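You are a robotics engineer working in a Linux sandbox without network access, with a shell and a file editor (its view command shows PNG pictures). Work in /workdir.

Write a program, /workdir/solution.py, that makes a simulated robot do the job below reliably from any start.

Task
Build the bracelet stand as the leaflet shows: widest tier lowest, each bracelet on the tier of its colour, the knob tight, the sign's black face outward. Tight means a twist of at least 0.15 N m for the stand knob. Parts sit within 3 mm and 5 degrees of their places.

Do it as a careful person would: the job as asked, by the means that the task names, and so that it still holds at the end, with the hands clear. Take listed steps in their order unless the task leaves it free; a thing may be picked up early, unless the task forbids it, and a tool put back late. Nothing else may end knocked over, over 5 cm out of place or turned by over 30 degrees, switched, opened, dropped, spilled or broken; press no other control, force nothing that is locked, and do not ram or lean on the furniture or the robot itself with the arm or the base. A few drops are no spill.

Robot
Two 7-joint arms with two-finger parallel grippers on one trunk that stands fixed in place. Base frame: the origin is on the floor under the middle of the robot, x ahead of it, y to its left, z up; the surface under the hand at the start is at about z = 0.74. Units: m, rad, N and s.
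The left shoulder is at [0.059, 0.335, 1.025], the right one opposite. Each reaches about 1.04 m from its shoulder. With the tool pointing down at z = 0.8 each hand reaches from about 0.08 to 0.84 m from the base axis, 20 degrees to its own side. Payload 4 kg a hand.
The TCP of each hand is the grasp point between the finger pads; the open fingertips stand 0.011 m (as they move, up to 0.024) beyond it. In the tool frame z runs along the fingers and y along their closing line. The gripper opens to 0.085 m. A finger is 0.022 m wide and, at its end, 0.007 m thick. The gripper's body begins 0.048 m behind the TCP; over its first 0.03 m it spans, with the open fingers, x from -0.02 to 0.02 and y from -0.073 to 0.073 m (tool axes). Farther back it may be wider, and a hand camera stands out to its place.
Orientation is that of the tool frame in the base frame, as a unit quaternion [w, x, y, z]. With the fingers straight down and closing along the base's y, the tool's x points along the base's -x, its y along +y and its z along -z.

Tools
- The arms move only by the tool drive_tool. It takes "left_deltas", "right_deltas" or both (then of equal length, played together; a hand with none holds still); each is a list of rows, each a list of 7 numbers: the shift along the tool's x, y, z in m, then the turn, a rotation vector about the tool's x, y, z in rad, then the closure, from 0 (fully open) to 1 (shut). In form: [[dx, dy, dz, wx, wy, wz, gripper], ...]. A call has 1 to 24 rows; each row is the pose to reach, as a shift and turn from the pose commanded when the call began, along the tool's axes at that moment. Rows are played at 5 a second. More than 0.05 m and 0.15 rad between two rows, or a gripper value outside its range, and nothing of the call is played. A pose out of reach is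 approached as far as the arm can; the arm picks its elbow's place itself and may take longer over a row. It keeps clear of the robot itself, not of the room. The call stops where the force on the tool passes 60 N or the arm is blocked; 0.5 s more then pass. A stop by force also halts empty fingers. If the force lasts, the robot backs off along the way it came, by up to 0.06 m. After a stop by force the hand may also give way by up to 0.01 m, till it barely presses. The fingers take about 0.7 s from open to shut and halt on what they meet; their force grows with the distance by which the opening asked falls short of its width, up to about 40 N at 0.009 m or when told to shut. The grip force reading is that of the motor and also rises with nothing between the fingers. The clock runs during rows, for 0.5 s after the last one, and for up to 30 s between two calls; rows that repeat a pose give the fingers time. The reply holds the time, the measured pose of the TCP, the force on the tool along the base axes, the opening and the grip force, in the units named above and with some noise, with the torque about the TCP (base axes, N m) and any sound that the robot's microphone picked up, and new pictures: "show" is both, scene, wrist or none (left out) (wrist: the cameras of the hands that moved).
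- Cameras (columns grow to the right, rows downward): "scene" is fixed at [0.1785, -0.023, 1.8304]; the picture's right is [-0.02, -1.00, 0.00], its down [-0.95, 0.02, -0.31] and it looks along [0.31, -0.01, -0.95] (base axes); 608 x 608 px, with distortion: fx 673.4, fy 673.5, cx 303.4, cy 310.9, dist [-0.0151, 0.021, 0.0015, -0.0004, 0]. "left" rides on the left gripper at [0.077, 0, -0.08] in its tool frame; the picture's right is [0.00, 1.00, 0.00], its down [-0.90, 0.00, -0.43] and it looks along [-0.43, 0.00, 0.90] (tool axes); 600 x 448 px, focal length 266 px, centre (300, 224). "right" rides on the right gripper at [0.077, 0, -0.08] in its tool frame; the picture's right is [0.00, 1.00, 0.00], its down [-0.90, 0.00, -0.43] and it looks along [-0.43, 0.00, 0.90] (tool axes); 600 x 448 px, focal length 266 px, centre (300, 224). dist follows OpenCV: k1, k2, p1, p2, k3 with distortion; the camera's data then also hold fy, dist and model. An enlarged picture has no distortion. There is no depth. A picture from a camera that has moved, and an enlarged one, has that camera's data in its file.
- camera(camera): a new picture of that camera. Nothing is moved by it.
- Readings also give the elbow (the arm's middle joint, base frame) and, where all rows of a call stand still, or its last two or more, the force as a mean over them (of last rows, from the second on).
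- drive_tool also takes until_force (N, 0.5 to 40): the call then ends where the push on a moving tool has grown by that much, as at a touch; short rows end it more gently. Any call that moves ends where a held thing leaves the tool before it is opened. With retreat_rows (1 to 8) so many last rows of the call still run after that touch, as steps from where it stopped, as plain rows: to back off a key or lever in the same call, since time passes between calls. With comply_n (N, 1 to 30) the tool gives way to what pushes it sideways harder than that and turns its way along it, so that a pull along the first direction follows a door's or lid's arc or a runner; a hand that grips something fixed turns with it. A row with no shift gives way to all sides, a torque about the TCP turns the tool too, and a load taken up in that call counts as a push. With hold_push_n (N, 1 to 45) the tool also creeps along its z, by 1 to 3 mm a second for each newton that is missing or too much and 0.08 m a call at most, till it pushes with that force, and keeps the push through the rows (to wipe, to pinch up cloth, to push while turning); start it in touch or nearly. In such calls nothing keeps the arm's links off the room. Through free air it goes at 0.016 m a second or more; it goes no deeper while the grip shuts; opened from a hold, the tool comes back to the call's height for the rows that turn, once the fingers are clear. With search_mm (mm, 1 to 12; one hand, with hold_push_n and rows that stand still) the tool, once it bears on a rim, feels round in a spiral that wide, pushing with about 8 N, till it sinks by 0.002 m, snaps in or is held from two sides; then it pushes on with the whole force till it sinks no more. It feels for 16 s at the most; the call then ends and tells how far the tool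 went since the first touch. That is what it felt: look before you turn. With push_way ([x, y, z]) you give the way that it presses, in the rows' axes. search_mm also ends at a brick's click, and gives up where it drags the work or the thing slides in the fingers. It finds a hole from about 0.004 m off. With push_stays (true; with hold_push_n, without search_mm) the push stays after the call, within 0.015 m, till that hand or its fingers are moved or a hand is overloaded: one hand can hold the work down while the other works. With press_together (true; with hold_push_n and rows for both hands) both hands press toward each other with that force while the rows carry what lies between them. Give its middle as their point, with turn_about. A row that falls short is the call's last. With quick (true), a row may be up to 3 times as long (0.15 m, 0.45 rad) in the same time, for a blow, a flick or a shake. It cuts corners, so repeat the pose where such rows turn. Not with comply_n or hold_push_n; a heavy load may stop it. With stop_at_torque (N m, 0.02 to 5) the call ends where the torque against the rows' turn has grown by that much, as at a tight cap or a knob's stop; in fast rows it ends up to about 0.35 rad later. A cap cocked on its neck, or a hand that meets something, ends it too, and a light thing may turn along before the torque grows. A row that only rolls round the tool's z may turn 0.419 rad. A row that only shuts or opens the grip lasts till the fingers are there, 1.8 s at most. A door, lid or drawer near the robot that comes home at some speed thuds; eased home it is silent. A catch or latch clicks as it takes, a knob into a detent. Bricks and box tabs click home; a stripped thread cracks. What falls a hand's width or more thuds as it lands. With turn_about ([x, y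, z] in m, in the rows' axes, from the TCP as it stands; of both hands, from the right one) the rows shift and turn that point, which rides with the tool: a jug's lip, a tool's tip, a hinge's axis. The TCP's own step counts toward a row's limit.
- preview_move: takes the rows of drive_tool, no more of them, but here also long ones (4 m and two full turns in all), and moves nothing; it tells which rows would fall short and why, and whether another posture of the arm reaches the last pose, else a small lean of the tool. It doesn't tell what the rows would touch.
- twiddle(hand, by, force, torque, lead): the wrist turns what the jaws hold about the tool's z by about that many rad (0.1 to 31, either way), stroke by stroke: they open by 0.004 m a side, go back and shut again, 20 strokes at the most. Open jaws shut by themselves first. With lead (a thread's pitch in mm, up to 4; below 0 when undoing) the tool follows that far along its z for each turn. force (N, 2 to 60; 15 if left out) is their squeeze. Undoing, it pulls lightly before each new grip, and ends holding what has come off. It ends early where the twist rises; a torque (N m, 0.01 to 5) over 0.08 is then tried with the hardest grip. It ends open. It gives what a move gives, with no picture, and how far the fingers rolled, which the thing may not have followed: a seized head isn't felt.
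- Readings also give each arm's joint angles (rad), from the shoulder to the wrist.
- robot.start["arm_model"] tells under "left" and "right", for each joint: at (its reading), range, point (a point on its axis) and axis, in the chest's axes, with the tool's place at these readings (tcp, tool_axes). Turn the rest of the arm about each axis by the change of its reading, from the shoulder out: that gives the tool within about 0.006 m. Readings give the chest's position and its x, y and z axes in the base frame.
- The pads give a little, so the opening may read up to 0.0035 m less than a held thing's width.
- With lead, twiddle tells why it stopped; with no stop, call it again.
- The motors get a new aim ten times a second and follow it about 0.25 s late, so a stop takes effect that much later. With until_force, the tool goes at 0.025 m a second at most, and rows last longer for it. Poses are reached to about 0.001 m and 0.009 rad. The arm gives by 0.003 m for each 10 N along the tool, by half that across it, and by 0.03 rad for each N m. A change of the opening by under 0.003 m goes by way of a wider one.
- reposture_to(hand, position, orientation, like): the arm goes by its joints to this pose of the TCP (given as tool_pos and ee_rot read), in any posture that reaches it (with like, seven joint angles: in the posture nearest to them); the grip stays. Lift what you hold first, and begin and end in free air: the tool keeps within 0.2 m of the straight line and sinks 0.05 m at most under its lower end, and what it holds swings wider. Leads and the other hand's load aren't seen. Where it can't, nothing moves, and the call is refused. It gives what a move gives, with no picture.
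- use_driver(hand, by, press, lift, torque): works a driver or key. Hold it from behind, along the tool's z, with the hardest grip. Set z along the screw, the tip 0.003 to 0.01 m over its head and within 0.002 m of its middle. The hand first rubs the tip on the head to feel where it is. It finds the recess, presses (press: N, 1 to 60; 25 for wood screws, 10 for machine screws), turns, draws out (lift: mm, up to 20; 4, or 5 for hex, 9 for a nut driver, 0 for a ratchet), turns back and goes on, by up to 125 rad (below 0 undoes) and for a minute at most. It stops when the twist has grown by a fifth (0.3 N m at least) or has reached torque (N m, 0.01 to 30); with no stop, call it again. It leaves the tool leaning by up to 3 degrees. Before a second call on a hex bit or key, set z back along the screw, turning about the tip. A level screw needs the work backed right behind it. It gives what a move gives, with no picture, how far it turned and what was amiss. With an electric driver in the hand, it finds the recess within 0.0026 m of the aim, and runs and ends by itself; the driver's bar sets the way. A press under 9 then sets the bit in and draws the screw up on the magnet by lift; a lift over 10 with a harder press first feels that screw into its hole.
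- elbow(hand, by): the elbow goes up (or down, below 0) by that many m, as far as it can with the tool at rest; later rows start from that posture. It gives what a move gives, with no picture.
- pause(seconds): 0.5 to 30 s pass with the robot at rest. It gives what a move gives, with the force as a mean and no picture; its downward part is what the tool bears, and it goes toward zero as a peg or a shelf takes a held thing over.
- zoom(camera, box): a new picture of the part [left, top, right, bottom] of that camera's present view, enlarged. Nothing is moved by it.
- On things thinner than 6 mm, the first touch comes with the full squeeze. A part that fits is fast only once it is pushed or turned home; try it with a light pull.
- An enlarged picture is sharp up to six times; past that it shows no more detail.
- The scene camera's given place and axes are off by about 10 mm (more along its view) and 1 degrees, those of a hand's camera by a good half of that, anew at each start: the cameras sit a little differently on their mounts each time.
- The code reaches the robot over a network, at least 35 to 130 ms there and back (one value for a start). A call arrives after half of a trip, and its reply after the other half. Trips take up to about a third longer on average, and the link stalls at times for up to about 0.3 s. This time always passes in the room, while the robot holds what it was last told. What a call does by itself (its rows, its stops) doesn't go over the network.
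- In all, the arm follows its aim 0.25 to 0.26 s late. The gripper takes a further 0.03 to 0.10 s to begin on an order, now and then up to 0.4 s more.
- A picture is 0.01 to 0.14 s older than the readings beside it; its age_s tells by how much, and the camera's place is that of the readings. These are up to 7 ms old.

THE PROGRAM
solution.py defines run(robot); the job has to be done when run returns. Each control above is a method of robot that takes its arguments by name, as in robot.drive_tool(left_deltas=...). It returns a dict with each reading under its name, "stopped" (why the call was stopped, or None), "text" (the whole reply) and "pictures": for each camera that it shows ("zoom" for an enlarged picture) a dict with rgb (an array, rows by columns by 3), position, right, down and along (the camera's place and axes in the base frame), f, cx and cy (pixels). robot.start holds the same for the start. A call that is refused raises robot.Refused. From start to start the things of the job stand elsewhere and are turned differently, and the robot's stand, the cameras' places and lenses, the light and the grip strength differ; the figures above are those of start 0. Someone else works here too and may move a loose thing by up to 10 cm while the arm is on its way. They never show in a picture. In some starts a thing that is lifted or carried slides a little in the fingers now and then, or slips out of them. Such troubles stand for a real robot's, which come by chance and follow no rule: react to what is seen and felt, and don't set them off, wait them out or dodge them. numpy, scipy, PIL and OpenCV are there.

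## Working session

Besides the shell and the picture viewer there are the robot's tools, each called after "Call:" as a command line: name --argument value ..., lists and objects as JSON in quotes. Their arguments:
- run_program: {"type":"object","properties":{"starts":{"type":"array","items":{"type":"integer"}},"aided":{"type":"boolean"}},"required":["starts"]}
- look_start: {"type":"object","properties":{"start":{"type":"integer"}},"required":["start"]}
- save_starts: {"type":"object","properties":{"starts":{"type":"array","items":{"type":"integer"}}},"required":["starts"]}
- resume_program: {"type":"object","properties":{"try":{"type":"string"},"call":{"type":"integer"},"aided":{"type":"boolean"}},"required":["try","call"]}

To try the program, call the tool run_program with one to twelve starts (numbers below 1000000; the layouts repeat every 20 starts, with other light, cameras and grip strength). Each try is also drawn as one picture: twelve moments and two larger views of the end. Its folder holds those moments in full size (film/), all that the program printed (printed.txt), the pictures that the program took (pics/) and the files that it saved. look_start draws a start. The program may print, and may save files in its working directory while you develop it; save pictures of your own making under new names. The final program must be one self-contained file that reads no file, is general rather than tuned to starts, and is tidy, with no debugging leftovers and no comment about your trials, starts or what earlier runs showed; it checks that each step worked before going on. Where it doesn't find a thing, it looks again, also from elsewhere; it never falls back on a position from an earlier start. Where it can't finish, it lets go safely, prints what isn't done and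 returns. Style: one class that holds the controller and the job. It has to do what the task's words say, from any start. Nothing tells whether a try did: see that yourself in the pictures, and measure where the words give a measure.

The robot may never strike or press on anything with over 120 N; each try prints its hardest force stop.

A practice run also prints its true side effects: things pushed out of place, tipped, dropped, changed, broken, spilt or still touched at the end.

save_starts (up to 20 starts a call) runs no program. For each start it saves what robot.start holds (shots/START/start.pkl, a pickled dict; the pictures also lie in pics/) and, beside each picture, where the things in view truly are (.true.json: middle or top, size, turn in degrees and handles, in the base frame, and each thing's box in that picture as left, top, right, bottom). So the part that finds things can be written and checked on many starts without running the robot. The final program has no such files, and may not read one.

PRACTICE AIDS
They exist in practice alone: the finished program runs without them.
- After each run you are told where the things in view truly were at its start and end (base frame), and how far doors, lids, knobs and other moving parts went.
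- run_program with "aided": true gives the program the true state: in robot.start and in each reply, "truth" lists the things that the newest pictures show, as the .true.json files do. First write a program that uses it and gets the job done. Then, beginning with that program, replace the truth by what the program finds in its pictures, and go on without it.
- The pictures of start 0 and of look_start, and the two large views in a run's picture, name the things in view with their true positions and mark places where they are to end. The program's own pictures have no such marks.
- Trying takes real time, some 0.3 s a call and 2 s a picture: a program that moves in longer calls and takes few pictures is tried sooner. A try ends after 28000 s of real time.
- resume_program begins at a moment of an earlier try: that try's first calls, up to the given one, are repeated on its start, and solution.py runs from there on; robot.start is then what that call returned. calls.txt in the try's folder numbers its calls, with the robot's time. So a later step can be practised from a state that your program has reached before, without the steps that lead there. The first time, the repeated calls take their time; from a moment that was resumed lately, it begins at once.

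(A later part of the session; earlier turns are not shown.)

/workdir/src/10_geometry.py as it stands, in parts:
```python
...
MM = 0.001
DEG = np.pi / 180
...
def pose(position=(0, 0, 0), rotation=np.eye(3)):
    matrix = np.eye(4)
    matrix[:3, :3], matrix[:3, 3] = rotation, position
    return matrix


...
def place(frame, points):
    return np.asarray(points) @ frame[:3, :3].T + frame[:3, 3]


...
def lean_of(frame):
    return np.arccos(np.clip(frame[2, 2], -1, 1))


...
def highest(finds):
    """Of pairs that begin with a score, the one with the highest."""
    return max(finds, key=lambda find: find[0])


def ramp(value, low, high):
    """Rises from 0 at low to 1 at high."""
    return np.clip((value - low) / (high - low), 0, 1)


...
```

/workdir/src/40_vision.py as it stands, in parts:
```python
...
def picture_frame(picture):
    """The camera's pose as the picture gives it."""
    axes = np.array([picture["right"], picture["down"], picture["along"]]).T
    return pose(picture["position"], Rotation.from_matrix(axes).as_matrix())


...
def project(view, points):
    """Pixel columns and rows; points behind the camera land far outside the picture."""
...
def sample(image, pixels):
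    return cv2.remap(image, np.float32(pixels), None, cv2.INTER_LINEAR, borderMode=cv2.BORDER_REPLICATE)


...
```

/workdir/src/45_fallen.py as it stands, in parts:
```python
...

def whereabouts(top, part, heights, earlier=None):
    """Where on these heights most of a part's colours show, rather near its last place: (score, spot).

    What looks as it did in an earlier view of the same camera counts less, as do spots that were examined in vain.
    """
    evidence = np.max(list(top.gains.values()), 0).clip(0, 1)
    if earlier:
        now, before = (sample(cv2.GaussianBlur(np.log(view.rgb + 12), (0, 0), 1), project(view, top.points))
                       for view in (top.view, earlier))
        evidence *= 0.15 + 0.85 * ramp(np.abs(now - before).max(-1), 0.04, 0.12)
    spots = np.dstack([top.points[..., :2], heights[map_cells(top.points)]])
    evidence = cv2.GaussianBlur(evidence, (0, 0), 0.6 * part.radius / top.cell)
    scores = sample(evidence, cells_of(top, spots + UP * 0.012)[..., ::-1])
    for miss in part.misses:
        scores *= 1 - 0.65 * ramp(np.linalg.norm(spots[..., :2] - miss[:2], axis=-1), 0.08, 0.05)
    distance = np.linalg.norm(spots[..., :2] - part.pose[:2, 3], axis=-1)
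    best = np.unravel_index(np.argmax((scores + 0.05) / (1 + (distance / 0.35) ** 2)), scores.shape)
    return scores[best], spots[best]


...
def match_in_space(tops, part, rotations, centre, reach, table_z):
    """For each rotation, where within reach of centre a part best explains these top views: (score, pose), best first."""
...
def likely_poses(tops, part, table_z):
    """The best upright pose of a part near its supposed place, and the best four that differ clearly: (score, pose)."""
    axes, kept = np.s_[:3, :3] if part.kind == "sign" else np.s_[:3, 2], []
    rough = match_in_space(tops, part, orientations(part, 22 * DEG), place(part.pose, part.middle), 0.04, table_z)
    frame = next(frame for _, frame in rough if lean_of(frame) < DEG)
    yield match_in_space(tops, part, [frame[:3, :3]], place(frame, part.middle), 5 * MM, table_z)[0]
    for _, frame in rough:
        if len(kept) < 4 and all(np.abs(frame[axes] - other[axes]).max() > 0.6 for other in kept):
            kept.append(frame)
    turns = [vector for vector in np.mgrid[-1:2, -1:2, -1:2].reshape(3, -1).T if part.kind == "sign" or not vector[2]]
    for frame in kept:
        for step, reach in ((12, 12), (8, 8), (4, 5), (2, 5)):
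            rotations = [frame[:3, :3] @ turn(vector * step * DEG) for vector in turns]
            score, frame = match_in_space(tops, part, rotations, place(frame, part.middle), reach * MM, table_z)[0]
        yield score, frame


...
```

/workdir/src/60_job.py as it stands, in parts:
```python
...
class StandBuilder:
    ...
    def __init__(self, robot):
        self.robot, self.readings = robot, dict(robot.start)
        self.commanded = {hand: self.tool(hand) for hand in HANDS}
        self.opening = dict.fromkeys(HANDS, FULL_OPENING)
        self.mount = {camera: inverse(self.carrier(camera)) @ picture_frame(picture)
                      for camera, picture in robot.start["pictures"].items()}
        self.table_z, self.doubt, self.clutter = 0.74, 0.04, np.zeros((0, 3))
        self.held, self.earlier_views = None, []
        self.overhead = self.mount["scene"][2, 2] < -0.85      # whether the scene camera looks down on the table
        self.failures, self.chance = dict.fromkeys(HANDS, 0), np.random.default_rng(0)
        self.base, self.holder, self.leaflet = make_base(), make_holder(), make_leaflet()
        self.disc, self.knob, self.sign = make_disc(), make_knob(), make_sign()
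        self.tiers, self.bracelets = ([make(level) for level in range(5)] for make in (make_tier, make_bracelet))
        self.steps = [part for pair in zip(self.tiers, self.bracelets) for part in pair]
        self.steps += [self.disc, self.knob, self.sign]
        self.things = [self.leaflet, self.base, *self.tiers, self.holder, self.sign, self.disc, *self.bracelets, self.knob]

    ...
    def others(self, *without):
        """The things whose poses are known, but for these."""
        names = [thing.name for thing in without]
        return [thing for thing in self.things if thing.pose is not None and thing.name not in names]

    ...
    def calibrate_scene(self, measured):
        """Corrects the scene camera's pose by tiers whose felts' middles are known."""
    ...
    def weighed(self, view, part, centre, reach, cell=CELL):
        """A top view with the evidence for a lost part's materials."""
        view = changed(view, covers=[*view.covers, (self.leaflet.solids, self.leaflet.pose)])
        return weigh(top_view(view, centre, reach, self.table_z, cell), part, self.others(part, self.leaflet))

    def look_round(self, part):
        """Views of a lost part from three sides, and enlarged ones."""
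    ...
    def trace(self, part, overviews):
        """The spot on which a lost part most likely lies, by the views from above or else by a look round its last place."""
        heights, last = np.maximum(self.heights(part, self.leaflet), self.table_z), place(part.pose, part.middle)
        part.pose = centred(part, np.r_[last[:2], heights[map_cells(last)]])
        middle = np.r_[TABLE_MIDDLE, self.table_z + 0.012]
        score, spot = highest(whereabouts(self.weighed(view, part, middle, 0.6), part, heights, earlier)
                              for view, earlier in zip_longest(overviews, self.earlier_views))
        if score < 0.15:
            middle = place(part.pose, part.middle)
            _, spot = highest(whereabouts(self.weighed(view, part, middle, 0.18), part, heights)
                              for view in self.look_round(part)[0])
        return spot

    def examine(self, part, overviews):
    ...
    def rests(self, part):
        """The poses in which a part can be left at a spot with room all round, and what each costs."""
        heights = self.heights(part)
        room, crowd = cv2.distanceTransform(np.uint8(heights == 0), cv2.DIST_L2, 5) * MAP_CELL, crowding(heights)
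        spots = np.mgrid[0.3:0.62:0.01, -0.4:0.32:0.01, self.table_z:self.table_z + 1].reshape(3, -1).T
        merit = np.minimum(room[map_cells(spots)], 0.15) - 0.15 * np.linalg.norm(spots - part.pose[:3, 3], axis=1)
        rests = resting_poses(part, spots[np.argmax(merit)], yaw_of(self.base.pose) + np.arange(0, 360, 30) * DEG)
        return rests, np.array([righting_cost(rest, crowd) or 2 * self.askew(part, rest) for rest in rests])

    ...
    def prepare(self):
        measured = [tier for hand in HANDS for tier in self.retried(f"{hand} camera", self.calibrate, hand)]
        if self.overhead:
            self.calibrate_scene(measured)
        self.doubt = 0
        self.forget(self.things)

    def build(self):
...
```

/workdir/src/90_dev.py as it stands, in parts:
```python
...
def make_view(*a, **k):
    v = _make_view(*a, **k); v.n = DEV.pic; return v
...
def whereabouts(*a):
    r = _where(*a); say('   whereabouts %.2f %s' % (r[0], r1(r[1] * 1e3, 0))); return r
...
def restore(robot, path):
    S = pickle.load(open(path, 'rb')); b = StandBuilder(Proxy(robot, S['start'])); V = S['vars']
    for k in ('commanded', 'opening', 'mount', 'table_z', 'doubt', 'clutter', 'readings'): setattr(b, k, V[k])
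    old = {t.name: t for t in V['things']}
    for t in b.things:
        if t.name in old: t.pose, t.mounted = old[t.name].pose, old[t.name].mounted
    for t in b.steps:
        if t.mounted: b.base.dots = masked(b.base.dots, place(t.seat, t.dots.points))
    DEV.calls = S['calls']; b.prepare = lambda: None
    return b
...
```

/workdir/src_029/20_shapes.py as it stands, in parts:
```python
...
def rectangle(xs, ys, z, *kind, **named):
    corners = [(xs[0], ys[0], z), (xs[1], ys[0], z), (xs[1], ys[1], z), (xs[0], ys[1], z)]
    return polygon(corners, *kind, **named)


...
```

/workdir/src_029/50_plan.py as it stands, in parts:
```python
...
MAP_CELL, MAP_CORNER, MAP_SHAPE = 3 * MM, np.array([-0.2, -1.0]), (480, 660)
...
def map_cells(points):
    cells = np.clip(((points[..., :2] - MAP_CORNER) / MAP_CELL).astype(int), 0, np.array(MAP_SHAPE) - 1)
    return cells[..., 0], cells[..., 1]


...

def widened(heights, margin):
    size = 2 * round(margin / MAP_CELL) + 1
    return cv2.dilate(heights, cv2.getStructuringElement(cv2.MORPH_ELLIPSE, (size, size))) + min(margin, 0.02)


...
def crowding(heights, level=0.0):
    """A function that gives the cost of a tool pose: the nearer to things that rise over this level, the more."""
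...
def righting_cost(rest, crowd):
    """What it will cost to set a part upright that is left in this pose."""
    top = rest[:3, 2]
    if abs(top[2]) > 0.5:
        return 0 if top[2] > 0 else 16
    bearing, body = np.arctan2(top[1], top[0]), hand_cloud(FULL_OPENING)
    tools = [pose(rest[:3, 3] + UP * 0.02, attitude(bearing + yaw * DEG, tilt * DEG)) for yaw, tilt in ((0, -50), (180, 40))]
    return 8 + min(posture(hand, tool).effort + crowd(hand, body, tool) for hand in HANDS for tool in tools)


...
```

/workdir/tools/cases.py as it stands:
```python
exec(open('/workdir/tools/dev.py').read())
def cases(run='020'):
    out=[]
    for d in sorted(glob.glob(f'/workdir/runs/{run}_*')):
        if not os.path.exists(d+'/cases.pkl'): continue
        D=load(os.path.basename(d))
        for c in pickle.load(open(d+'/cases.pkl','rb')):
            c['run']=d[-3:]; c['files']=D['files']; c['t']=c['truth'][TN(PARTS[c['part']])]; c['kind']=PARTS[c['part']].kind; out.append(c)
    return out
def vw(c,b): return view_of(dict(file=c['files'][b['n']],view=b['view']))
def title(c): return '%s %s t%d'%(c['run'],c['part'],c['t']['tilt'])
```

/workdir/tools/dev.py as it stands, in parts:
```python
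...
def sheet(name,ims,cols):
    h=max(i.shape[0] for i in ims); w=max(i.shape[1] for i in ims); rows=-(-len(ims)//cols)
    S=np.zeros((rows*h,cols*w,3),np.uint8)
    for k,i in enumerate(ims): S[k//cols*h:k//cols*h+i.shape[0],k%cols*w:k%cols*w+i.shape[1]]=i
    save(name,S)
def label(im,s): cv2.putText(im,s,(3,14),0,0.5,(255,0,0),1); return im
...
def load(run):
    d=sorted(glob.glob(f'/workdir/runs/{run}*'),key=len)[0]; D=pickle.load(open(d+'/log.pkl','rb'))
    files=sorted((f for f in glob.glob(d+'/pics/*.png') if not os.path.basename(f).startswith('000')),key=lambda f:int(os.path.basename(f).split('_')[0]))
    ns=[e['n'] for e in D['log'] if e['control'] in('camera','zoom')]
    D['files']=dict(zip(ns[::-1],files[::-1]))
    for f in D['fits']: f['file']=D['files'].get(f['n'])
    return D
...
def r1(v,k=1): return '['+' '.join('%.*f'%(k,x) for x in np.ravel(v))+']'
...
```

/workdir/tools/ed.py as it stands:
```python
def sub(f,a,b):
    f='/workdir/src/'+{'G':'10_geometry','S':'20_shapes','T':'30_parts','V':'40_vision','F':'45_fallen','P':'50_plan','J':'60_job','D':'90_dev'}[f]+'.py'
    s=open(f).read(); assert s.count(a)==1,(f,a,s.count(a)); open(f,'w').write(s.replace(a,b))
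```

```bash
cd /workdir && cat > /tmp/tab.py <<'E'
exec(open('/workdir/tools/dev.py').read())
ims=[]
for s in range(20):
    S=pickle.load(open(f'/workdir/shots/{s}/start.pkl','rb')); p=S['pictures']['scene']
    T=json.load(open(glob.glob(f'/workdir/shots/{s}/pics/*scene.true.json')[0]))
    T=T if isinstance(T,list) else T['things']
    v=make_view(p,picture_frame(p))
    pts=np.mgrid[0.05:1.05:0.004,-0.7:0.7:0.004,0.74:1.74].transpose(1,2,3,0)[:,:,0]
    im=np.clip(sample(v.rgb,project(v,pts)),0,255).astype(np.uint8)[::-1,::-1].copy()
    def px(x,y): return (int((0.7-y)/0.004),int((1.05-x)/0.004))
    cv2.rectangle(im,px(0.3,-0.4),px(0.62,0.32),(255,0,0),1)
    h=[t for t in T if t['name']=='size sign'][0]['centre']
    xs=np.array([t['centre'] for t in T if 'leaflet' not in t['name']])
    print(s,h[:2],'x rel',r1(np.array([xs[:,0].min(),xs[:,0].max()])-h[0],2),'y rel',r1(np.array([xs[:,1].min(),xs[:,1].max()])-h[1],2),[ (t['centre'][:2],t['yaw']) for t in T if 'leaflet' in t['name']],[t['yaw'] for t in T if t['name']=='size sign'])
    ims.append(label(im,str(s)))
sheet('/workdir/pics/tables.png',ims,5)
E
python3 /tmp/tab.py
```

```text
0 [0.658, 0.025] x rel [-0.27 0.15] y rel [-0.55 0.25] [] [-90.0]
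1 [0.608, 0.075] x rel [-0.34 0.03] y rel [-0.55 0.27] [([0.818, -0.062], -95.0)] [-90.0]
2 [0.558, 0.125] x rel [-0.33 0.02] y rel [-0.55 0.25] [([0.789, 0.11], -80.0)] [-90.0]
3 [0.658, -0.025] x rel [-0.32 0.10] y rel [-0.44 0.24] [] [-90.0]
4 [0.558, -0.025] x rel [-0.29 0.05] y rel [-0.55 0.24] [] [-90.0]
5 [0.658, 0.025] x rel [-0.30 0.04] y rel [-0.55 0.24] [([0.887, -0.09], -101.0)] [-90.0]
6 [0.558, 0.125] x rel [-0.31 0.08] y rel [-0.44 0.26] [([0.782, 0.143], -85.0)] [-90.0]
7 [0.558, -0.025] x rel [-0.33 0.05] y rel [-0.55 0.23] [] [-90.0]
8 [0.608, 0.025] x rel [-0.31 0.11] y rel [-0.56 0.30] [] [-90.0]
9 [0.558, -0.075] x rel [-0.29 0.10] y rel [-0.55 0.30] [([0.731, -0.16], -88.0)] [-90.0]
10 [0.658, 0.075] x rel [-0.31 0.03] y rel [-0.55 0.23] [([0.871, 0.001], -92.0)] [-90.0]
11 [0.558, -0.025] x rel [-0.31 0.09] y rel [-0.55 0.25] [] [-90.0]
12 [0.558, -0.025] x rel [-0.29 0.13] y rel [-0.55 0.27] [([0.783, -0.096], -100.0)] [-90.0]
13 [0.558, 0.075] x rel [-0.33 0.10] y rel [-0.55 0.25] [([0.774, 0.108], -86.0)] [-90.0]
14 [0.658, -0.025] x rel [-0.28 0.14] y rel [-0.55 0.30] [] [-90.0]
15 [0.608, 0.025] x rel [-0.31 0.06] y rel [-0.56 0.21] [] [-90.0]
16 [0.558, 0.125] x rel [-0.30 0.09] y rel [-0.55 0.25] [([0.78, -0.035], -92.0)] [-90.0]
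17 [0.658, 0.025] x rel [-0.31 0.05] y rel [-0.56 0.23] [] [-90.0]
18 [0.558, 0.025] x rel [-0.32 0.13] y rel [-0.43 0.26] [([0.784, 0.012], -92.0)] [-90.0]
19 [0.708, 0.125] x rel [-0.31 0.11] y rel [-0.41 0.25] [] [-90.0]
```

View /workdir/pics/tables.png

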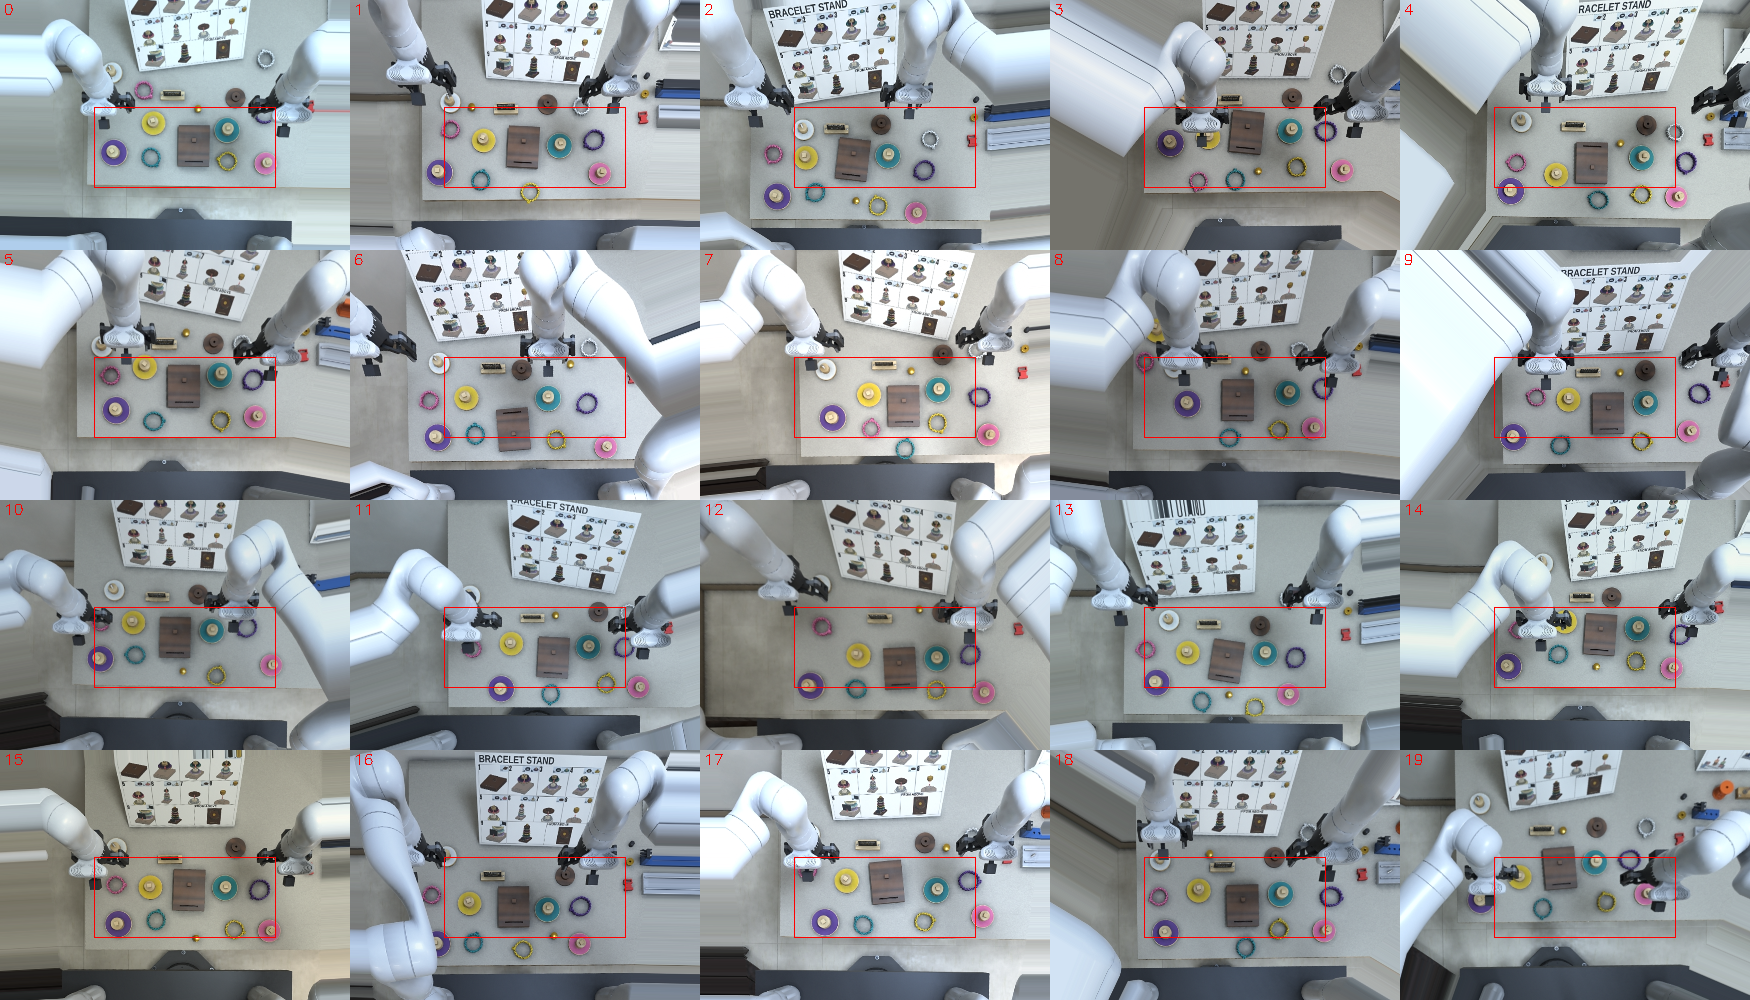

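```bash
cd /workdir && for s in 200 201 203; do echo "=== $s"; grep -E '####|!!|trace|whereabouts|examine|put_down|plan_turning' runs/030_start$s/dev.txt | cut -c1-170 | head -64; done
```

```text
=== 200
  77  215.8 #### fell sign at [0.611, 0.039, 0.742] tilt 90 yaw -99.0 [0.74, 0.745]
  79  217.0    whereabouts 0.47 [602 40 740]
  79  217.0 trace sign at [602 40 740]
  96  258.6 examine sign lost True at [611 39 742] lean 90 TRUE err [-0.2 -0.2 -0.3] tilt 90
  96  258.6 plan_turning sign: left yaw 171 lean 0 width 70 -> rest 14
 109  316.8 put_down sign at [589 336 742] lean 90 tool lean 0
 113  331.1    whereabouts 0.48 [586 328 740]
 113  331.1 trace sign at [586 328 740]
 128  368.7 examine sign lost True at [590 336 742] lean 90 TRUE err [-0.4 -0.1 -0.1] tilt 90
 128  368.7 plan_turning sign: left yaw 90 lean 50 width 70 -> rest 11
 140  424.5 put_down sign at [589 310 766] lean 0 tool lean 39
 144  437.4    whereabouts 0.33 [592 312 740]
 144  437.4 trace sign at [592 312 740]
 161  475.0 !! examine it can't be made out
 163  506.1    whereabouts 0.12 [592 312 740]
 180  543.8    whereabouts 0.36 [499 490 740]
 180  543.8    whereabouts 0.90 [689 416 740]
 180  543.8    whereabouts 0.90 [505 402 740]
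 180  543.8 trace sign at [505 402 740]
 196  577.4 !! examine it can't be made out
 198  608.5    whereabouts 0.12 [592 312 740]
 215  647.3    whereabouts 0.29 [571 490 740]
 215  647.3    whereabouts 0.93 [663 422 740]
 215  647.3    whereabouts 0.94 [429 428 740]
 215  647.3 trace sign at [429 428 740]
 233  684.6 !! examine it can't be made out
 235  715.7    whereabouts 0.33 [592 310 740]
 235  715.7 trace sign at [592 310 740]
 251  753.1 examine sign lost False at [588 310 766] lean 0 TRUE err [-0.5 -0.0 -0.2] tilt 0
 257  794.0 #### recovered sign setbacks 4 tilt 0 [0.74, 0.792] err[0.0 -0.1 -0.3] yaw-0.1 tilt 0/0
 278  846.6 #### fell knob at [0.575, -0.071, 0.753] tilt 84 yaw 54.0 [0.734, 0.773]
 280  847.8    whereabouts 0.81 [572 -70 740]
 280  847.8 trace knob at [572 -70 740]
 298  891.7 examine knob lost True at [575 -71 753] lean 83 TRUE err [-0.2 -0.5 0.1] tilt 84
 298  891.7 plan_turning knob: right yaw -37 lean 30 width 28 -> rest 4
 310  945.1 put_down knob at [611 -90 751] lean 0 tool lean 53
 314  953.4    whereabouts 0.71 [608 -84 740]
 314  953.4 trace knob at [608 -84 740]
 330  996.1 examine knob lost False at [611 -90 750] lean 0 TRUE err [0.7 -0.0 0.3] tilt 0
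 335 1020.1 #### recovered knob setbacks 1 tilt 0 [0.74, 0.761] err[0.5 0.2 -0.2] yaw-7.0 tilt 0/0
 355 1065.0 #### fell teal bracelet at [0.514, 0.131, 0.765] tilt 32 yaw -140.0 [0.732, 0.799]
 357 1066.2    whereabouts 0.22 [510 136 740]
 357 1066.2 trace teal bracelet at [510 136 740]
 373 1106.5 examine teal bracelet lost True at [515 133 765] lean 29 TRUE err [0.9 1.6 0.4] tilt 32
 373 1106.5 plan_turning teal bracelet: right yaw -11 lean 29 width 78 -> rest 8
 386 1149.5 put_down teal bracelet at [300 110 750] lean 0 tool lean 0
 390 1161.2    whereabouts 0.00 [300 110 740]
 406 1203.0    whereabouts 0.00 [300 110 740]
 406 1203.0    whereabouts 0.01 [266 12 740]
 406 1203.0    whereabouts 0.00 [300 110 740]
 406 1203.0 trace teal bracelet at [266 12 740]
 424 1237.3 !! examine it can't be made out
 426 1247.0    whereabouts 0.00 [300 110 740]
 444 1283.6    whereabouts 0.00 [300 110 740]
 444 1283.6    whereabouts 0.00 [300 110 740]
 444 1283.6    whereabouts 0.01 [260 152 740]
 444 1283.6 trace teal bracelet at [260 152 740]
 461 1315.5 !! examine it can't be made out
 463 1325.9    whereabouts 0.00 [300 110 740]
 480 1359.7    whereabouts 0.00 [300 110 740]
 480 1359.7    whereabouts 0.00 [300 110 740]
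 480 1359.7    whereabouts 0.00 [246 90 740]
 480 1359.7 trace teal bracelet at [246 90 740]
 496 1389.0 !! examine it can't be made out
=== 201
  78  231.9 #### fell sign at [0.569, 0.116, 0.75] tilt 73 yaw -93.0 [0.74, 0.759]
  80  233.1    whereabouts 0.30 [562 120 740]
  80  233.1 trace sign at [562 120 740]
  95  271.2 examine sign lost True at [569 116 749] lean 72 TRUE err [0.3 -0.0 -1.0] tilt 73
  95  271.2 plan_turning sign: left yaw 177 lean 15 width 70 -> rest 9
 108  331.1 put_down sign at [300 -159 766] lean 0 tool lean 57
 112  338.9    whereabouts 0.15 [302 -156 740]
 128  372.0    whereabouts 0.96 [152 -159 740]
 128  372.0    whereabouts 0.97 [210 -115 740]
 128  372.0    whereabouts 0.99 [150 -177 900]
 128  372.0 trace sign at [150 -177 900]
 145  406.3 !! examine it can't be made out
 147  437.4    whereabouts 0.15 [302 -156 740]
 163  470.2    whereabouts 0.95 [152 -97 740]
 163  470.2    whereabouts 0.97 [210 -113 740]
 163  470.2    whereabouts 0.86 [152 -97 740]
 163  470.2 trace sign at [210 -113 740]
 181  508.6 !! examine it can't be made out
 183  539.6    whereabouts 0.14 [302 -156 740]
 199  573.7    whereabouts 1.00 [150 -47 900]
 199  573.7    whereabouts 0.87 [214 -225 740]
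 199  573.7    whereabouts 0.83 [152 -57 740]
 199  573.7 trace sign at [150 -47 900]
 216  604.5 !! examine it can't be made out
 218  635.6    whereabouts 0.15 [304 -156 740]
 236  687.0    whereabouts 0.12 [624 78 754]
 236  687.0    whereabouts 0.12 [592 82 754]
 236  687.0    whereabouts 0.11 [494 76 740]
 236  687.0 trace sign at [624 78 754]
 253  720.8 !! examine it can't be made out
 253  720.8 !! exp gave up on the sign
 271  790.3 #### fell knob at [0.591, 0.141, 0.75] tilt 180 yaw 15.0 [0.74, 0.761]
 273  791.5    whereabouts 0.79 [588 142 740]
 273  791.5 trace knob at [588 142 740]
 288  834.5 examine knob lost True at [591 140 750] lean 180 TRUE err [0.2 -0.5 0.3] tilt 180
 288  834.5 plan_turning knob: left yaw 120 lean 20 width 28 -> rest 61
 300  877.7 put_down knob at [600 189 754] lean 180 tool lean 20
 304  886.8    whereabouts 0.79 [600 190 740]
 304  886.8 trace knob at [600 190 740]
 320  923.6 examine knob lost True at [602 188 750] lean 180 TRUE err [0.2 -0.3 0.3] tilt 180
 320  923.6 plan_turning knob: left yaw 60 lean 0 width 28 -> rest 60
 332  977.2 put_down knob at [601 190 750] lean 180 tool lean 0
 336  985.6    whereabouts 0.80 [598 192 740]
 336  985.6 trace knob at [598 192 740]
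 352 1024.8 examine knob lost True at [600 190 750] lean 179 TRUE err [0.4 0.1 0.5] tilt 180
 352 1024.8 plan_turning knob: left yaw 90 lean 0 width 28 -> rest 60
 364 1065.5 put_down knob at [600 191 751] lean 180 tool lean 0
 368 1073.2    whereabouts 0.79 [598 192 740]
 368 1073.2 trace knob at [598 192 740]
 384 1111.1 examine knob lost True at [600 191 750] lean 179 TRUE err [0.2 -0.1 0.5] tilt 180
 384 1111.1 plan_turning knob: left yaw 45 lean 0 width 28 -> rest 60
 396 1154.0 put_down knob at [600 191 750] lean 180 tool lean 0
 400 1161.7    whereabouts 0.79 [598 192 740]
 400 1161.7 trace knob at [598 192 740]
 417 1203.9 examine knob lost True at [600 191 750] lean 179 TRUE err [-0.3 -0.4 -0.6] tilt 179
 417 1203.9 plan_turning knob: left yaw 150 lean 0 width 28 -> rest 60
 429 1246.9 put_down knob at [600 191 750] lean 180 tool lean 1
 431 1255.2 !! stage it won't stand the right way
 433 1256.3    whereabouts 0.80 [598 192 740]
 433 1256.3 trace knob at [598 192 740]
 450 1298.1 examine knob lost True at [600 190 751] lean 180 TRUE err [-0.6 0.0 0.6] tilt 180
 450 1298.1 plan_turning knob: left yaw 60 lean 10 width 28 -> rest 60
 462 1337.4 put_down knob at [600 190 750] lean 180 tool lean 10
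 466 1344.9    whereabouts 0.80 [598 192 740]
=== 203
  78  226.8 #### fell sign at [0.631, -0.122, 0.766] tilt 0 yaw -91.0 [0.74, 0.792]
  80  227.9    whereabouts 0.35 [636 -122 740]
  80  227.9 trace sign at [636 -122 740]
  98  270.1 examine sign lost False at [631 -122 766] lean 0 TRUE err [-0.1 -0.5 0.1] tilt 0
 103  309.7 #### recovered sign setbacks 1 tilt 0 [0.74, 0.792] err[0.4 -0.4 0.1] yaw-0.2 tilt 0/0
 114  341.9 !! pick it has been moved
 114  341.9 !! exp it has been moved
 134  388.4 #### fell purple bracelet at [0.343, -0.268, 0.759] tilt 16 yaw 56.0 [0.734, 0.784]
 136  389.6    whereabouts 0.18 [346 -264 740]
 136  389.6 trace purple bracelet at [346 -264 740]
 152  433.9 examine purple bracelet lost True at [342 -270 758] lean 16 TRUE err [-0.6 -1.8 -1.1] tilt 16
 152  433.9 plan_turning purple bracelet: left yaw 120 lean 26 width 81 -> rest 11
 164  478.1 put_down purple bracelet at [300 -370 748] lean 0 tool lean 12
 168  491.1    whereabouts 0.18 [308 -364 740]
 168  491.1 trace purple bracelet at [308 -364 740]
 184  522.2 examine purple bracelet lost False at [300 -371 750] lean 0 TRUE err [-1.1 -1.5 0.9] tilt 0
 188  537.3 #### recovered purple bracelet setbacks 1 tilt 0 [0.738, 0.76] err[0.5 0.1 0.1] yaw+2.0 tilt 0/0
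 209  580.8 #### fell white tier at [0.703, -0.15, 0.771] tilt 0 yaw 159.0 [0.74, 0.802]
 211  581.9    whereabouts 0.62 [698 -150 740]
 211  581.9 trace white tier at [698 -150 740]
 228  626.9 examine white tier lost False at [703 -150 771] lean 0 TRUE err [-0.2 0.1 0.1] tilt 0
 233  653.5 #### recovered white tier setbacks 1 tilt 0 [0.74, 0.802] err[0.1 -0.1 0.1] yaw-0.3 tilt 0/0
 245  682.3 !! pick it has been moved
 245  682.3 !! exp it has been moved
 265  724.2 #### fell knob at [0.423, -0.362, 0.75] tilt 180 yaw 24.0 [0.74, 0.761]
 267  725.4    whereabouts 0.76 [420 -356 740]
 267  725.4 trace knob at [420 -356 740]
 282  761.2 examine knob lost True at [423 -362 751] lean 179 TRUE err [0.3 -0.0 0.6] tilt 180
 282  761.2 plan_turning knob: right yaw 150 lean 40 width 28 -> rest 14
 295  818.3 put_down knob at [506 -392 759] lean 90 tool lean 56
 299  826.9    whereabouts 0.78 [490 -380 740]
 299  826.9 trace knob at [490 -380 740]
 314  867.7 examine knob lost True at [491 -382 754] lean 82 TRUE err [-0.1 0.5 0.6] tilt 84
 314  867.7 plan_turning knob: right yaw -126 lean 30 width 28 -> rest 4
 326  912.6 put_down knob at [501 -400 751] lean 0 tool lean 52
 330  919.3    whereabouts 0.69 [500 -396 740]
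 330  919.3 trace knob at [500 -396 740]
 345  959.4 examine knob lost False at [500 -400 751] lean 0 TRUE err [0.4 0.4 0.6] tilt 0
 349  977.5 #### recovered knob setbacks 1 tilt 0 [0.74, 0.761] err[0.4 0.3 0.1] yaw-1.9 tilt 0/0
```

```bash
cd /workdir && awk '$1>=140 && $1<=163' runs/030_start200/dev.txt | cut -c1-200; echo; awk '$1>=103 && $1<=116' runs/030_start203/dev.txt | cut -c1-200; awk '$1>=233 && $1<=246' runs/030_start203/dev.txt | cut -c1-200; echo; awk '$1>=550 && $1<=566' runs/030_start318/dev.txt | cut -c1-200; awk '$1>=96 && $1<=112' runs/030_start201/dev.txt | cut -c1-200
```

```text
 140  424.5 put_down sign at [589 310 766] lean 0 tool lean 39
 144  437.4    fit base pic 144 share 0.75 moved [-0.9 -1.6 -0.0] err[0.1 -0.6 -0.3] yaw+0.2 tilt 0/0
 144  437.4 scan off: [('sign holder', 292)] clutter 2086
 144  437.4    whereabouts 0.33 [592 312 740]
 144  437.4 trace sign at [592 312 740]
 160  469.6    drive_tool says: left hand out of reach, approached as far as the arm can: row 4 (row 4: joint 6 at its end (1 is at the shoulder); short by 0.011 m and 0.017 rad)
 161  475.0    fit sign pic 148 share 0.21 moved [1.6 -0.2 -1.0] err[-2.4 10.3 -2.2] yaw+26.7 tilt 2/0
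 161  475.0    fit sign pic 148 share 0.17 moved [0.7 -0.1 -1.6] err[19.0 33.4 48.3] yaw-178.7 tilt 53/0
 161  475.0    fit sign pic 148 share 0.21 moved [0.5 1.1 -1.4] err[-9.4 45.1 89.8] yaw+88.6 tilt 141/0
 161  475.0    fit sign pic 148 share 0.28 moved [-0.4 3.0 -2.8] err[21.0 54.6 45.3] yaw-163.5 tilt 36/0
 161  475.0    fit sign pic 148 share 0.12 moved [-0.8 0.8 2.5] err[-10.1 25.9 79.4] yaw+134.2 tilt 115/0
 161  475.0 !! examine it can't be made out
 161  475.0 ==== begin sign cpu 268 real 1213
 163  506.1    fit base pic 163 share 0.76 moved [-0.9 -1.6 -0.0] err[0.1 -0.6 -0.3] yaw+0.2 tilt 0/0
 163  506.1 scan off: [('sign holder', 292)] clutter 2084
 163  506.1    whereabouts 0.12 [592 312 740]

 103  309.7    fit sign pic 103 share 0.95 moved [0.1 0.2 -0.0] err[0.4 -0.4 0.1] yaw-0.2 tilt 0/0
 103  309.7 measure sign err[0.4 -0.4 0.1] yaw-0.2 tilt 0/0
 103  309.7 #### recovered sign setbacks 1 tilt 0 [0.74, 0.792] err[0.4 -0.4 0.1] yaw-0.2 tilt 0/0
 104  314.9    drive_tool says: left hand out of reach, approached as far as the arm can: row 6 (row 6: joint 4 at its end (1 is at the shoulder); short by 0.022 m and 0.0 rad)
 107  322.8    fit base pic 107 share 0.89 moved [-0.3 -3.6 -0.0] err[0.8 -0.6 0.1] yaw+0.0 tilt 0/0
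 107  322.8 scan off: [('sign holder', 99)] clutter 2516
 107  322.8 ==== drop knob
 107  322.8 plan knob: right yaw -30 lean 0 seat -15
 110  336.3    fit knob pic 110 share 0.76 moved [0.1 -0.8 -0.0] err[-0.9 0.2 0.1] yaw-5.0 tilt 0/0
 110  336.3    fit knob pic 110 share 0.75 moved [0.1 3.1 -0.0] err[-0.9 0.1 0.1] yaw-5.0 tilt 0/0
 111  336.3    fit knob pic 111 share 0.78 moved [0.3 -0.0 -0.0] err[-0.7 0.2 0.1] yaw-5.0 tilt 0/0
 111  336.3 measure knob err[-0.7 0.2 0.1] yaw-5.0 tilt 0/0
 111  336.3 plan knob: right yaw -30 lean 0 seat -15
 114  341.9    fit knob pic 114 share 0.00 moved [0.0 0.0 0.0] err[9.3 69.2 0.1] yaw-0.0 tilt 0/0
 114  341.9 !! pick it has been moved
 114  341.9 !! exp it has been moved
 233  653.5    fit white tier pic 233 share 0.98 moved [0.3 -0.4 0.0] err[0.1 -0.1 0.1] yaw+21.0 tilt 0/0
 233  653.5 measure white tier err[0.1 -0.1 0.1] yaw-0.3 tilt 0/0
 233  653.5 #### recovered white tier setbacks 1 tilt 0 [0.74, 0.802] err[0.1 -0.1 0.1] yaw-0.3 tilt 0/0
 237  663.5    fit base pic 237 share 0.77 moved [0.0 -3.6 -0.0] err[1.1 -0.7 0.1] yaw+0.1 tilt 0/0
 237  663.5 scan off: [('sign holder', 98)] clutter 2589
 237  663.5 ==== drop sign
 237  663.5 plan sign: right yaw -91 lean 45 seat 0
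 241  674.4    fit sign pic 241 share 0.41 moved [0.2 -1.9 0.0] err[-16.4 71.7 0.1] yaw+6.4 tilt 0/59
 241  674.4    fit sign pic 241 share 0.13 moved [-2.9 0.4 -0.0] err[0.5 -2.0 0.1] yaw+4.6 tilt 0/59
 242  674.4    fit sign pic 242 share 0.40 moved [0.1 -0.3 0.0] err[-16.3 71.3 0.1] yaw+6.2 tilt 0/59
 242  674.4 measure sign err[-16.3 71.3 0.1] yaw+6.2 tilt 0/59
 242  674.4 plan sign: right yaw -90 lean 45 seat 0
 245  682.3    fit sign pic 245 share 0.18 moved [0.5 0.0 0.0] err[-15.8 71.3 0.1] yaw+6.2 tilt 0/59
 245  682.3 !! pick it has been moved
 245  682.3 !! exp it has been moved

 560 1594.2    fit base pic 553 share 0.78 moved [-1.3 -3.0 -0.0] err[-0.3 1.0 -0.1] yaw+0.4 tilt 0/0
 560 1594.2    fit base pic 558 share 0.85 moved [-1.2 1.8 -0.0] err[1.8 -0.2 -0.1] yaw+0.9 tilt 0/0
 560 1594.2 scan off: [('sign holder', 254), ('sign', 32)] clutter 14722
 560 1594.2 ==== drop sign
 560 1594.2 plan sign: right yaw -29 lean 55 seat 0
 564 1611.8    fit sign pic 564 share 0.19 moved [0.9 -0.9 0.0] err[-17.3 -23.9 -0.2] yaw-22.2 tilt 0/90
 564 1611.8    fit sign pic 564 share 0.18 moved [1.0 1.8 0.0] err[-9.2 -29.1 -0.2] yaw-21.0 tilt 0/90
 565 1611.8    fit sign pic 565 share 0.15 moved [1.1 0.0 0.0] err[-16.2 -23.8 -0.2] yaw-22.1 tilt 0/90
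 565 1611.8 !! measure it can't be measured where it was seen
 565 1611.8 !! exp it can't be measured where it was seen
  99  308.9    fit sign pic 99 share 1.00 moved [-0.1 0.6 0.1] err[-24.6 1.8 1.2] yaw+0.4 tilt 72/73
 100  311.6 creep False left [571.6 115.4 780.2] w85.1 F[0.1 0.1 0.2]
 100  311.6 settle left [-0.1 -0.4 -0.4] 0.19 deg
 101  313.4 creep False left [571.9 115.9 758.3] w85.1 F[0.0 -0.2 0.6]
 102  314.4 grip left [572.0 115.6 758.7] w70.1 F[0.4 -1.0 2.3] gf 22
 103  318.4 creep False left [572.3 115.9 784.4] w70.1 F[-0.7 -0.8 0.6]
 106  329.2 creep True left [304.8 -152.3 771.5] w70.1 F[0.7 0.3 1.8]
 107  330.2 grip left [304.7 -152.3 771.5] w85.1 F[0.5 0.8 0.8] gf 0
 108  331.1 put_down sign at [300 -159 766] lean 0 tool lean 57
 112  338.9    fit base pic 112 share 0.72 moved [-0.1 -3.5 0.0] err[1.0 0.8 0.0] yaw+0.9 tilt 0/0
 112  338.9 scan off: [('sign holder', 386)] clutter 5773
 112  338.9    whereabouts 0.15 [302 -156 740]
```

```bash
cd /workdir && cp -r src src_030 && cat > /tmp/e.py <<'E'
exec(open('/workdir/tools/ed.py').read())
sub('P','''def widened(heights, margin):''','''def distance_to_edge(region):
    return cv2.distanceTransform(np.uint8(region), cv2.DIST_L2, 5) * MAP_CELL


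def depth_within(points):
    """How far each cell of the map lies within the outline of these points; below 0 outside it."""
    outline = cv2.convexHull(np.int32(np.column_stack(map_cells(points)[::-1])))
    area = cv2.fillConvexPoly(np.zeros(MAP_SHAPE, np.uint8), outline, 1)
    return distance_to_edge(area) - distance_to_edge(1 - area)


def widened(heights, margin):''')
sub('P','return 0 if top[2] > 0 else 16','return 0 if top[2] > 0 else 35')
sub('J','''        self.held, self.earlier_views = None, []
''','''        self.held, self.earlier_views = None, []
        self.inland = np.zeros(MAP_SHAPE)     # how far each spot lies within the area on which things stood at first
''')
sub('J','''        room, crowd = cv2.distanceTransform(np.uint8(heights == 0), cv2.DIST_L2, 5) * MAP_CELL, crowding(heights)
        spots = np.mgrid[0.3:0.62:0.01, -0.4:0.32:0.01, self.table_z:self.table_z + 1].reshape(3, -1).T
''','''        room, crowd = np.minimum(distance_to_edge(heights == 0), self.inland), crowding(heights)
        spots = np.mgrid[0.25:0.62:0.01, -0.4:0.4:0.01, self.table_z:self.table_z + 1].reshape(3, -1).T
''')
sub('J','''            self.calibrate_scene(measured)
        self.doubt = 0
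''','''            self.calibrate_scene(measured)
        points = np.vstack([place(thing.pose, thing.cloud) for thing in self.others()])
        self.inland, self.doubt = depth_within(points[points[:, 2] < self.table_z + 0.02]), 0
''')
sub('J','''        score, spot = highest(whereabouts(self.weighed(view, part, middle, 0.6), part, heights, earlier)
                              for view, earlier in zip_longest(overviews, self.earlier_views))
        if score < 0.15:
            middle = place(part.pose, part.middle)
            _, spot = highest(whereabouts(self.weighed(view, part, middle, 0.18), part, heights)
                              for view in self.look_round(part)[0])
        return spot
''','''        finds = [whereabouts(self.weighed(view, part, middle, 0.6), part, heights, self.inland, earlier)
                 for view, earlier in zip_longest(overviews, self.earlier_views)]
        if highest(finds)[0] < 0.2:
            middle = place(part.pose, part.middle)
            finds += [whereabouts(self.weighed(view, part, middle, 0.18), part, heights, self.inland)
                      for view in self.look_round(part)[0]]
        return highest(finds)[1]
''')
sub('F','''def whereabouts(top, part, heights, earlier=None):
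    """Where on these heights most of a part's colours show, rather near its last place: (score, spot).

    What looks as it did in an earlier view of the same camera counts less, as do spots that were examined in vain.
    """''','''def whereabouts(top, part, heights, inland, earlier=None):
    """Where on these heights most of a part's colours show, rather near its last place: (score, spot).

    What looks as it did in an earlier view of the same camera counts less, as do spots that were
    examined in vain and those that aren't inland; there the floor may pass for a dark part.
    """''')
sub('F','''    for miss in part.misses:
''','''    scores *= np.maximum(ramp(inland[map_cells(spots)], -0.04, 0), 0.05 if part.kind in ("sign", "disc") else 0.5)
    for miss in part.misses:
''')
sub('F','''    distance = np.linalg.norm(spots[..., :2] - part.pose[:2, 3], axis=-1)
    best = np.unravel_index(np.argmax((scores + 0.05) / (1 + (distance / 0.35) ** 2)), scores.shape)
    return scores[best], spots[best]''','''    scores = (scores + 0.05) / (1 + (np.linalg.norm(spots[..., :2] - part.pose[:2, 3], axis=-1) / 0.35) ** 2)
    best = np.unravel_index(np.argmax(scores), scores.shape)
    return scores[best], spots[best]''')
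sub('F','''    """The best upright pose of a part near its supposed place, and the best four that differ clearly: (score, pose)."""''',
'''    """Poses of a part near its supposed place: as it lay last, upright, and the best four others: (score, pose)."""''')
sub('F','''    frame = next(frame for _, frame in rough if lean_of(frame) < DEG)
    yield match_in_space(tops, part, [frame[:3, :3]], place(frame, part.middle), 5 * MM, table_z)[0]
''','''    for frame, reach in ((part.pose, 15), (next(frame for _, frame in rough if lean_of(frame) < DEG), 5)):
        yield match_in_space(tops, part, [frame[:3, :3]], place(frame, part.middle), reach * MM, table_z)[0]
''')
sub('D',"for k in ('commanded', 'opening', 'mount', 'table_z', 'doubt', 'clutter', 'readings'): setattr(b, k, V[k])","for k in ('commanded', 'opening', 'mount', 'table_z', 'doubt', 'clutter', 'readings', 'inland'): setattr(b, k, V[k])")
E
python3 /tmp/e.py; cat tools/plancheck.py; cat tools/sixtest.py; cat tools/loctest.py
```

```text
exec(open('/workdir/tools/dev.py').read())
import sys
class Fake:
    def __init__(s,i): s.start=pickle.load(open(f'/workdir/shots/{i}/start.pkl','rb'))
def truth(i):
    T={}
    for c in ('scene','left','right'):
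        for t in json.load(open(f'/workdir/shots/{i}/pics/000_{c}.true.json'))['things']: T[t['name']]=t
    return T
class B(StandBuilder):
    def move(s,h,*p):
        rows=np.array(in_rows([s.commanded[h],*p])); e=posture(h,rows).effort
        s.worst=max(s.worst,e.max()); s.legs.append('%.1f'%e.max()); s.commanded[h]=p[-1]
        if s.held: s.held.part.pose=p[-1]@s.held.local
    def lower(s,h,d,*a): s.move(h,shifted(s.commanded[h],-UP*min(d,0.025)))
    def let_go(s,h,p): s.held=None
def yl(T): return 'y%.0f l%.0f%s'%(np.degrees(tool_yaw(T)),180-np.degrees(lean_of(T)),'v' if T[2,0]<-0.05 else '')
def setup(i):
    b=B(Fake(i)); T=truth(i); b.doubt=0
    for t in b.things:
        if TN(t) in T: t.pose=truepose(t,T[TN(t)])
    return b
def reset(b):
    b.worst=0; b.legs=[]
    for h in HANDS: b.commanded[h]=rest_pose(h); b.opening[h]=FULL_OPENING
def turning(b,p):
    reset(b); t0=time.time()
    h,g,k=b.plan_turning(p,HANDS); t0=time.time()-t0; w=width_of(p,g); take=p.pose@g
    ct=crowding(b.heights(p),ground_of(p,p.pose)+2*MM)(h,hand_cloud(room_for(w)),take)
    b.opening[h]=room_for(w); b.travel(h,shifted(take,UP*HOVER)); b.move(h,take)
    b.held=Record(part=p,local=inverse(g),width=w,hand=h); b.put_down(h,p); put=b.commanded[h]
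    return 'TURN %s take %s put %s w%.0f crowd %.1f awk %.1f %.1f legs %s yaw rel %.0f lean %.0f (%.1fs)'%(h,yl(take),yl(put),w*1e3,ct,awkwardness(take,b.table_z),awkwardness(put,b.table_z),' '.join(b.legs),np.degrees(wrapped(yaw_of(p.pose)-yaw_of(b.base.pose))),np.degrees(lean_of(p.pose)),t0)
if __name__=='__main__':
  for i in map(int,sys.argv[1].split(',')) if len(sys.argv)>1 and sys.argv[1] else range(20):
    b=setup(i)
    if b.base.pose is None: print(i,'no base'); continue
    out=[]
    for p in b.steps:
        if p.pose is not None and (len(sys.argv)<3 or p.kind in sys.argv[2]):
            for _ in range(3):
                if not b.ready(p): out.append(turning(b,p))
            reset(b); t0=time.time()
            h,g,seat=b.plan(p,HANDS); t0=time.time()-t0
            v=b.viewpoint(h,p,p.pose@g); b.travel(h,v)
            _,g,seat=b.plan(p,[h]); b.opening[h]=room_for(width_of(p,g)); take=p.pose@g
            b.travel(h,shifted(take,UP*HOVER)); b.move(h,take)
            ct=crowding(b.heights(p),p.pose[2,3]+p.floor-2*MM)(h,hand_cloud(b.opening[h]),take)
            cv=crowding(b.heights())(h,hand_cloud(FULL_OPENING),v)
            b.held=Record(part=p,local=inverse(g)); b.rise(h,0.03)
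            b.travel(h,vantage(p,b.placing(seat))); b.move(h,b.placing(seat))
            cp=crowding(b.heights(p),(b.base.pose@seat)[2,3]+p.floor-2*MM)(h,hand_cloud(b.opening[h]),b.placing(seat))
            b.held=None
            if b.worst>0.8 or max(ct,cv,cp)>0.6 or t0>3 or p is b.sign or abs(yaw_of(seat))>0.01 and p.kind=='bracelet':
                out.append('%s %s %s seat %.0f legs %s crowd v%s t%s p%s view %s %.1fs'%(p.name,h,yl(take),np.degrees(yaw_of(seat)),' '.join(b.legs),cv,ct,cp,yl(v),t0))
        p.pose=b.base.pose@p.seat; p.mounted=True
    print(i,'\n   '.join(out),flush=True)
exec(open('/workdir/tools/cases.py').read())
import sys
PARTS['leaflet']=make_leaflet()
def known(c): return [changed(PARTS[n],pose=p) for n,p in c['poses'].items() if p is not None]
def best(tops,zooms,part,z):
    free=freedom(6,6,6,10,10*(part.kind=='sign')); R=[]
    for score,frame in likely_poses(tops,part,z):
        f,sh=fit(zooms,part,frame,free,0.2*part.radius,frame@pose(part.middle)); R.append((score*(0.5+sh),score,sh,f))
    return highest(R)
for c in cases()[int(sys.argv[1])::2]:
    part=changed(PARTS[c['part']],pose=pose(c['spot'])); z=c['table_z']; al=known(c); th=[t for t in al if t.kind!='leaflet']
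    v=vw(c,c['after']); v.covers=[(t.solids,t.pose) for t in al if t.kind=='leaflet']
    heights=np.maximum(height_map(np.vstack([place(t.pose,t.cloud) for t in th])),z)
    s,spot=whereabouts(weigh(top_view(v,np.r_[TABLE_MIDDLE,z+0.012],0.66,z),part,th),part,heights,vw(c,c['before']))
    views=[vw(c,b) for b in c['views']]; zooms=[vw(c,b) for b in c['zooms']]; out=[]
    cell=0.0007 if part.kind=='knob' else CELL
    part.pose=pose(spot); centre=place(part.pose,part.middle)
    tops=[weigh(top_view(v,centre,70*cell,z,cell),part,th) for v in views]
    _,score,sh,f=best(tops,zooms,part,z); e=place(f,part.middle)-c['t']['centre']
    area=np.mean([sum(r.sum() for r in stencil(t,part.dots,f)[0].values()) for t in tops])*3
    print(c['kind'].ljust(8),title(c).ljust(24),'s %.2f'%s,'err',r1(e*1e3,0).ljust(12),'lean %3.0f'%np.degrees(lean_of(f)),'fill %.2f share %.2f'%(score/area,sh),flush=True)
exec(open('/workdir/tools/cases.py').read())
import sys
PARTS['leaflet']=make_leaflet()
def known(c): return [changed(PARTS[n],pose=p) for n,p in c['poses'].items() if p is not None]
for c in cases()[int(sys.argv[1])::2]:
    part=changed(PARTS[c['part']],pose=pose(c['spot'])); v=vw(c,c['after']); z=c['table_z']; th=known(c); t0=time.time()
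    v.covers=[(t.solids,t.pose) for t in th if t.kind=='leaflet']
    top=weigh(top_view(v,np.r_[TABLE_MIDDLE,z+0.012],0.6,z),part,[t for t in th if t.kind!='leaflet'])
    heights=np.maximum(height_map(np.vstack([place(t.pose,t.cloud) for t in th if t.kind!='leaflet'])),z)
    out=[]
    for e in (vw(c,c['before']),None):
        s,spot=whereabouts(top,part,heights,e); d=spot-c['t']['centre']; out.append('%.2f %s'%(s,'BAD %.0f'%(np.linalg.norm(d[:2])*1e3) if np.linalg.norm(d[:2])>0.03 else '   '))
    if 'BAD' in str(out) or s<0.2: print(title(c).ljust(26),*out,'fell %.0f'%(np.linalg.norm(c['spot'][:2]-c['t']['centre'][:2])*1e3),'%.1fs'%(time.time()-t0))
```

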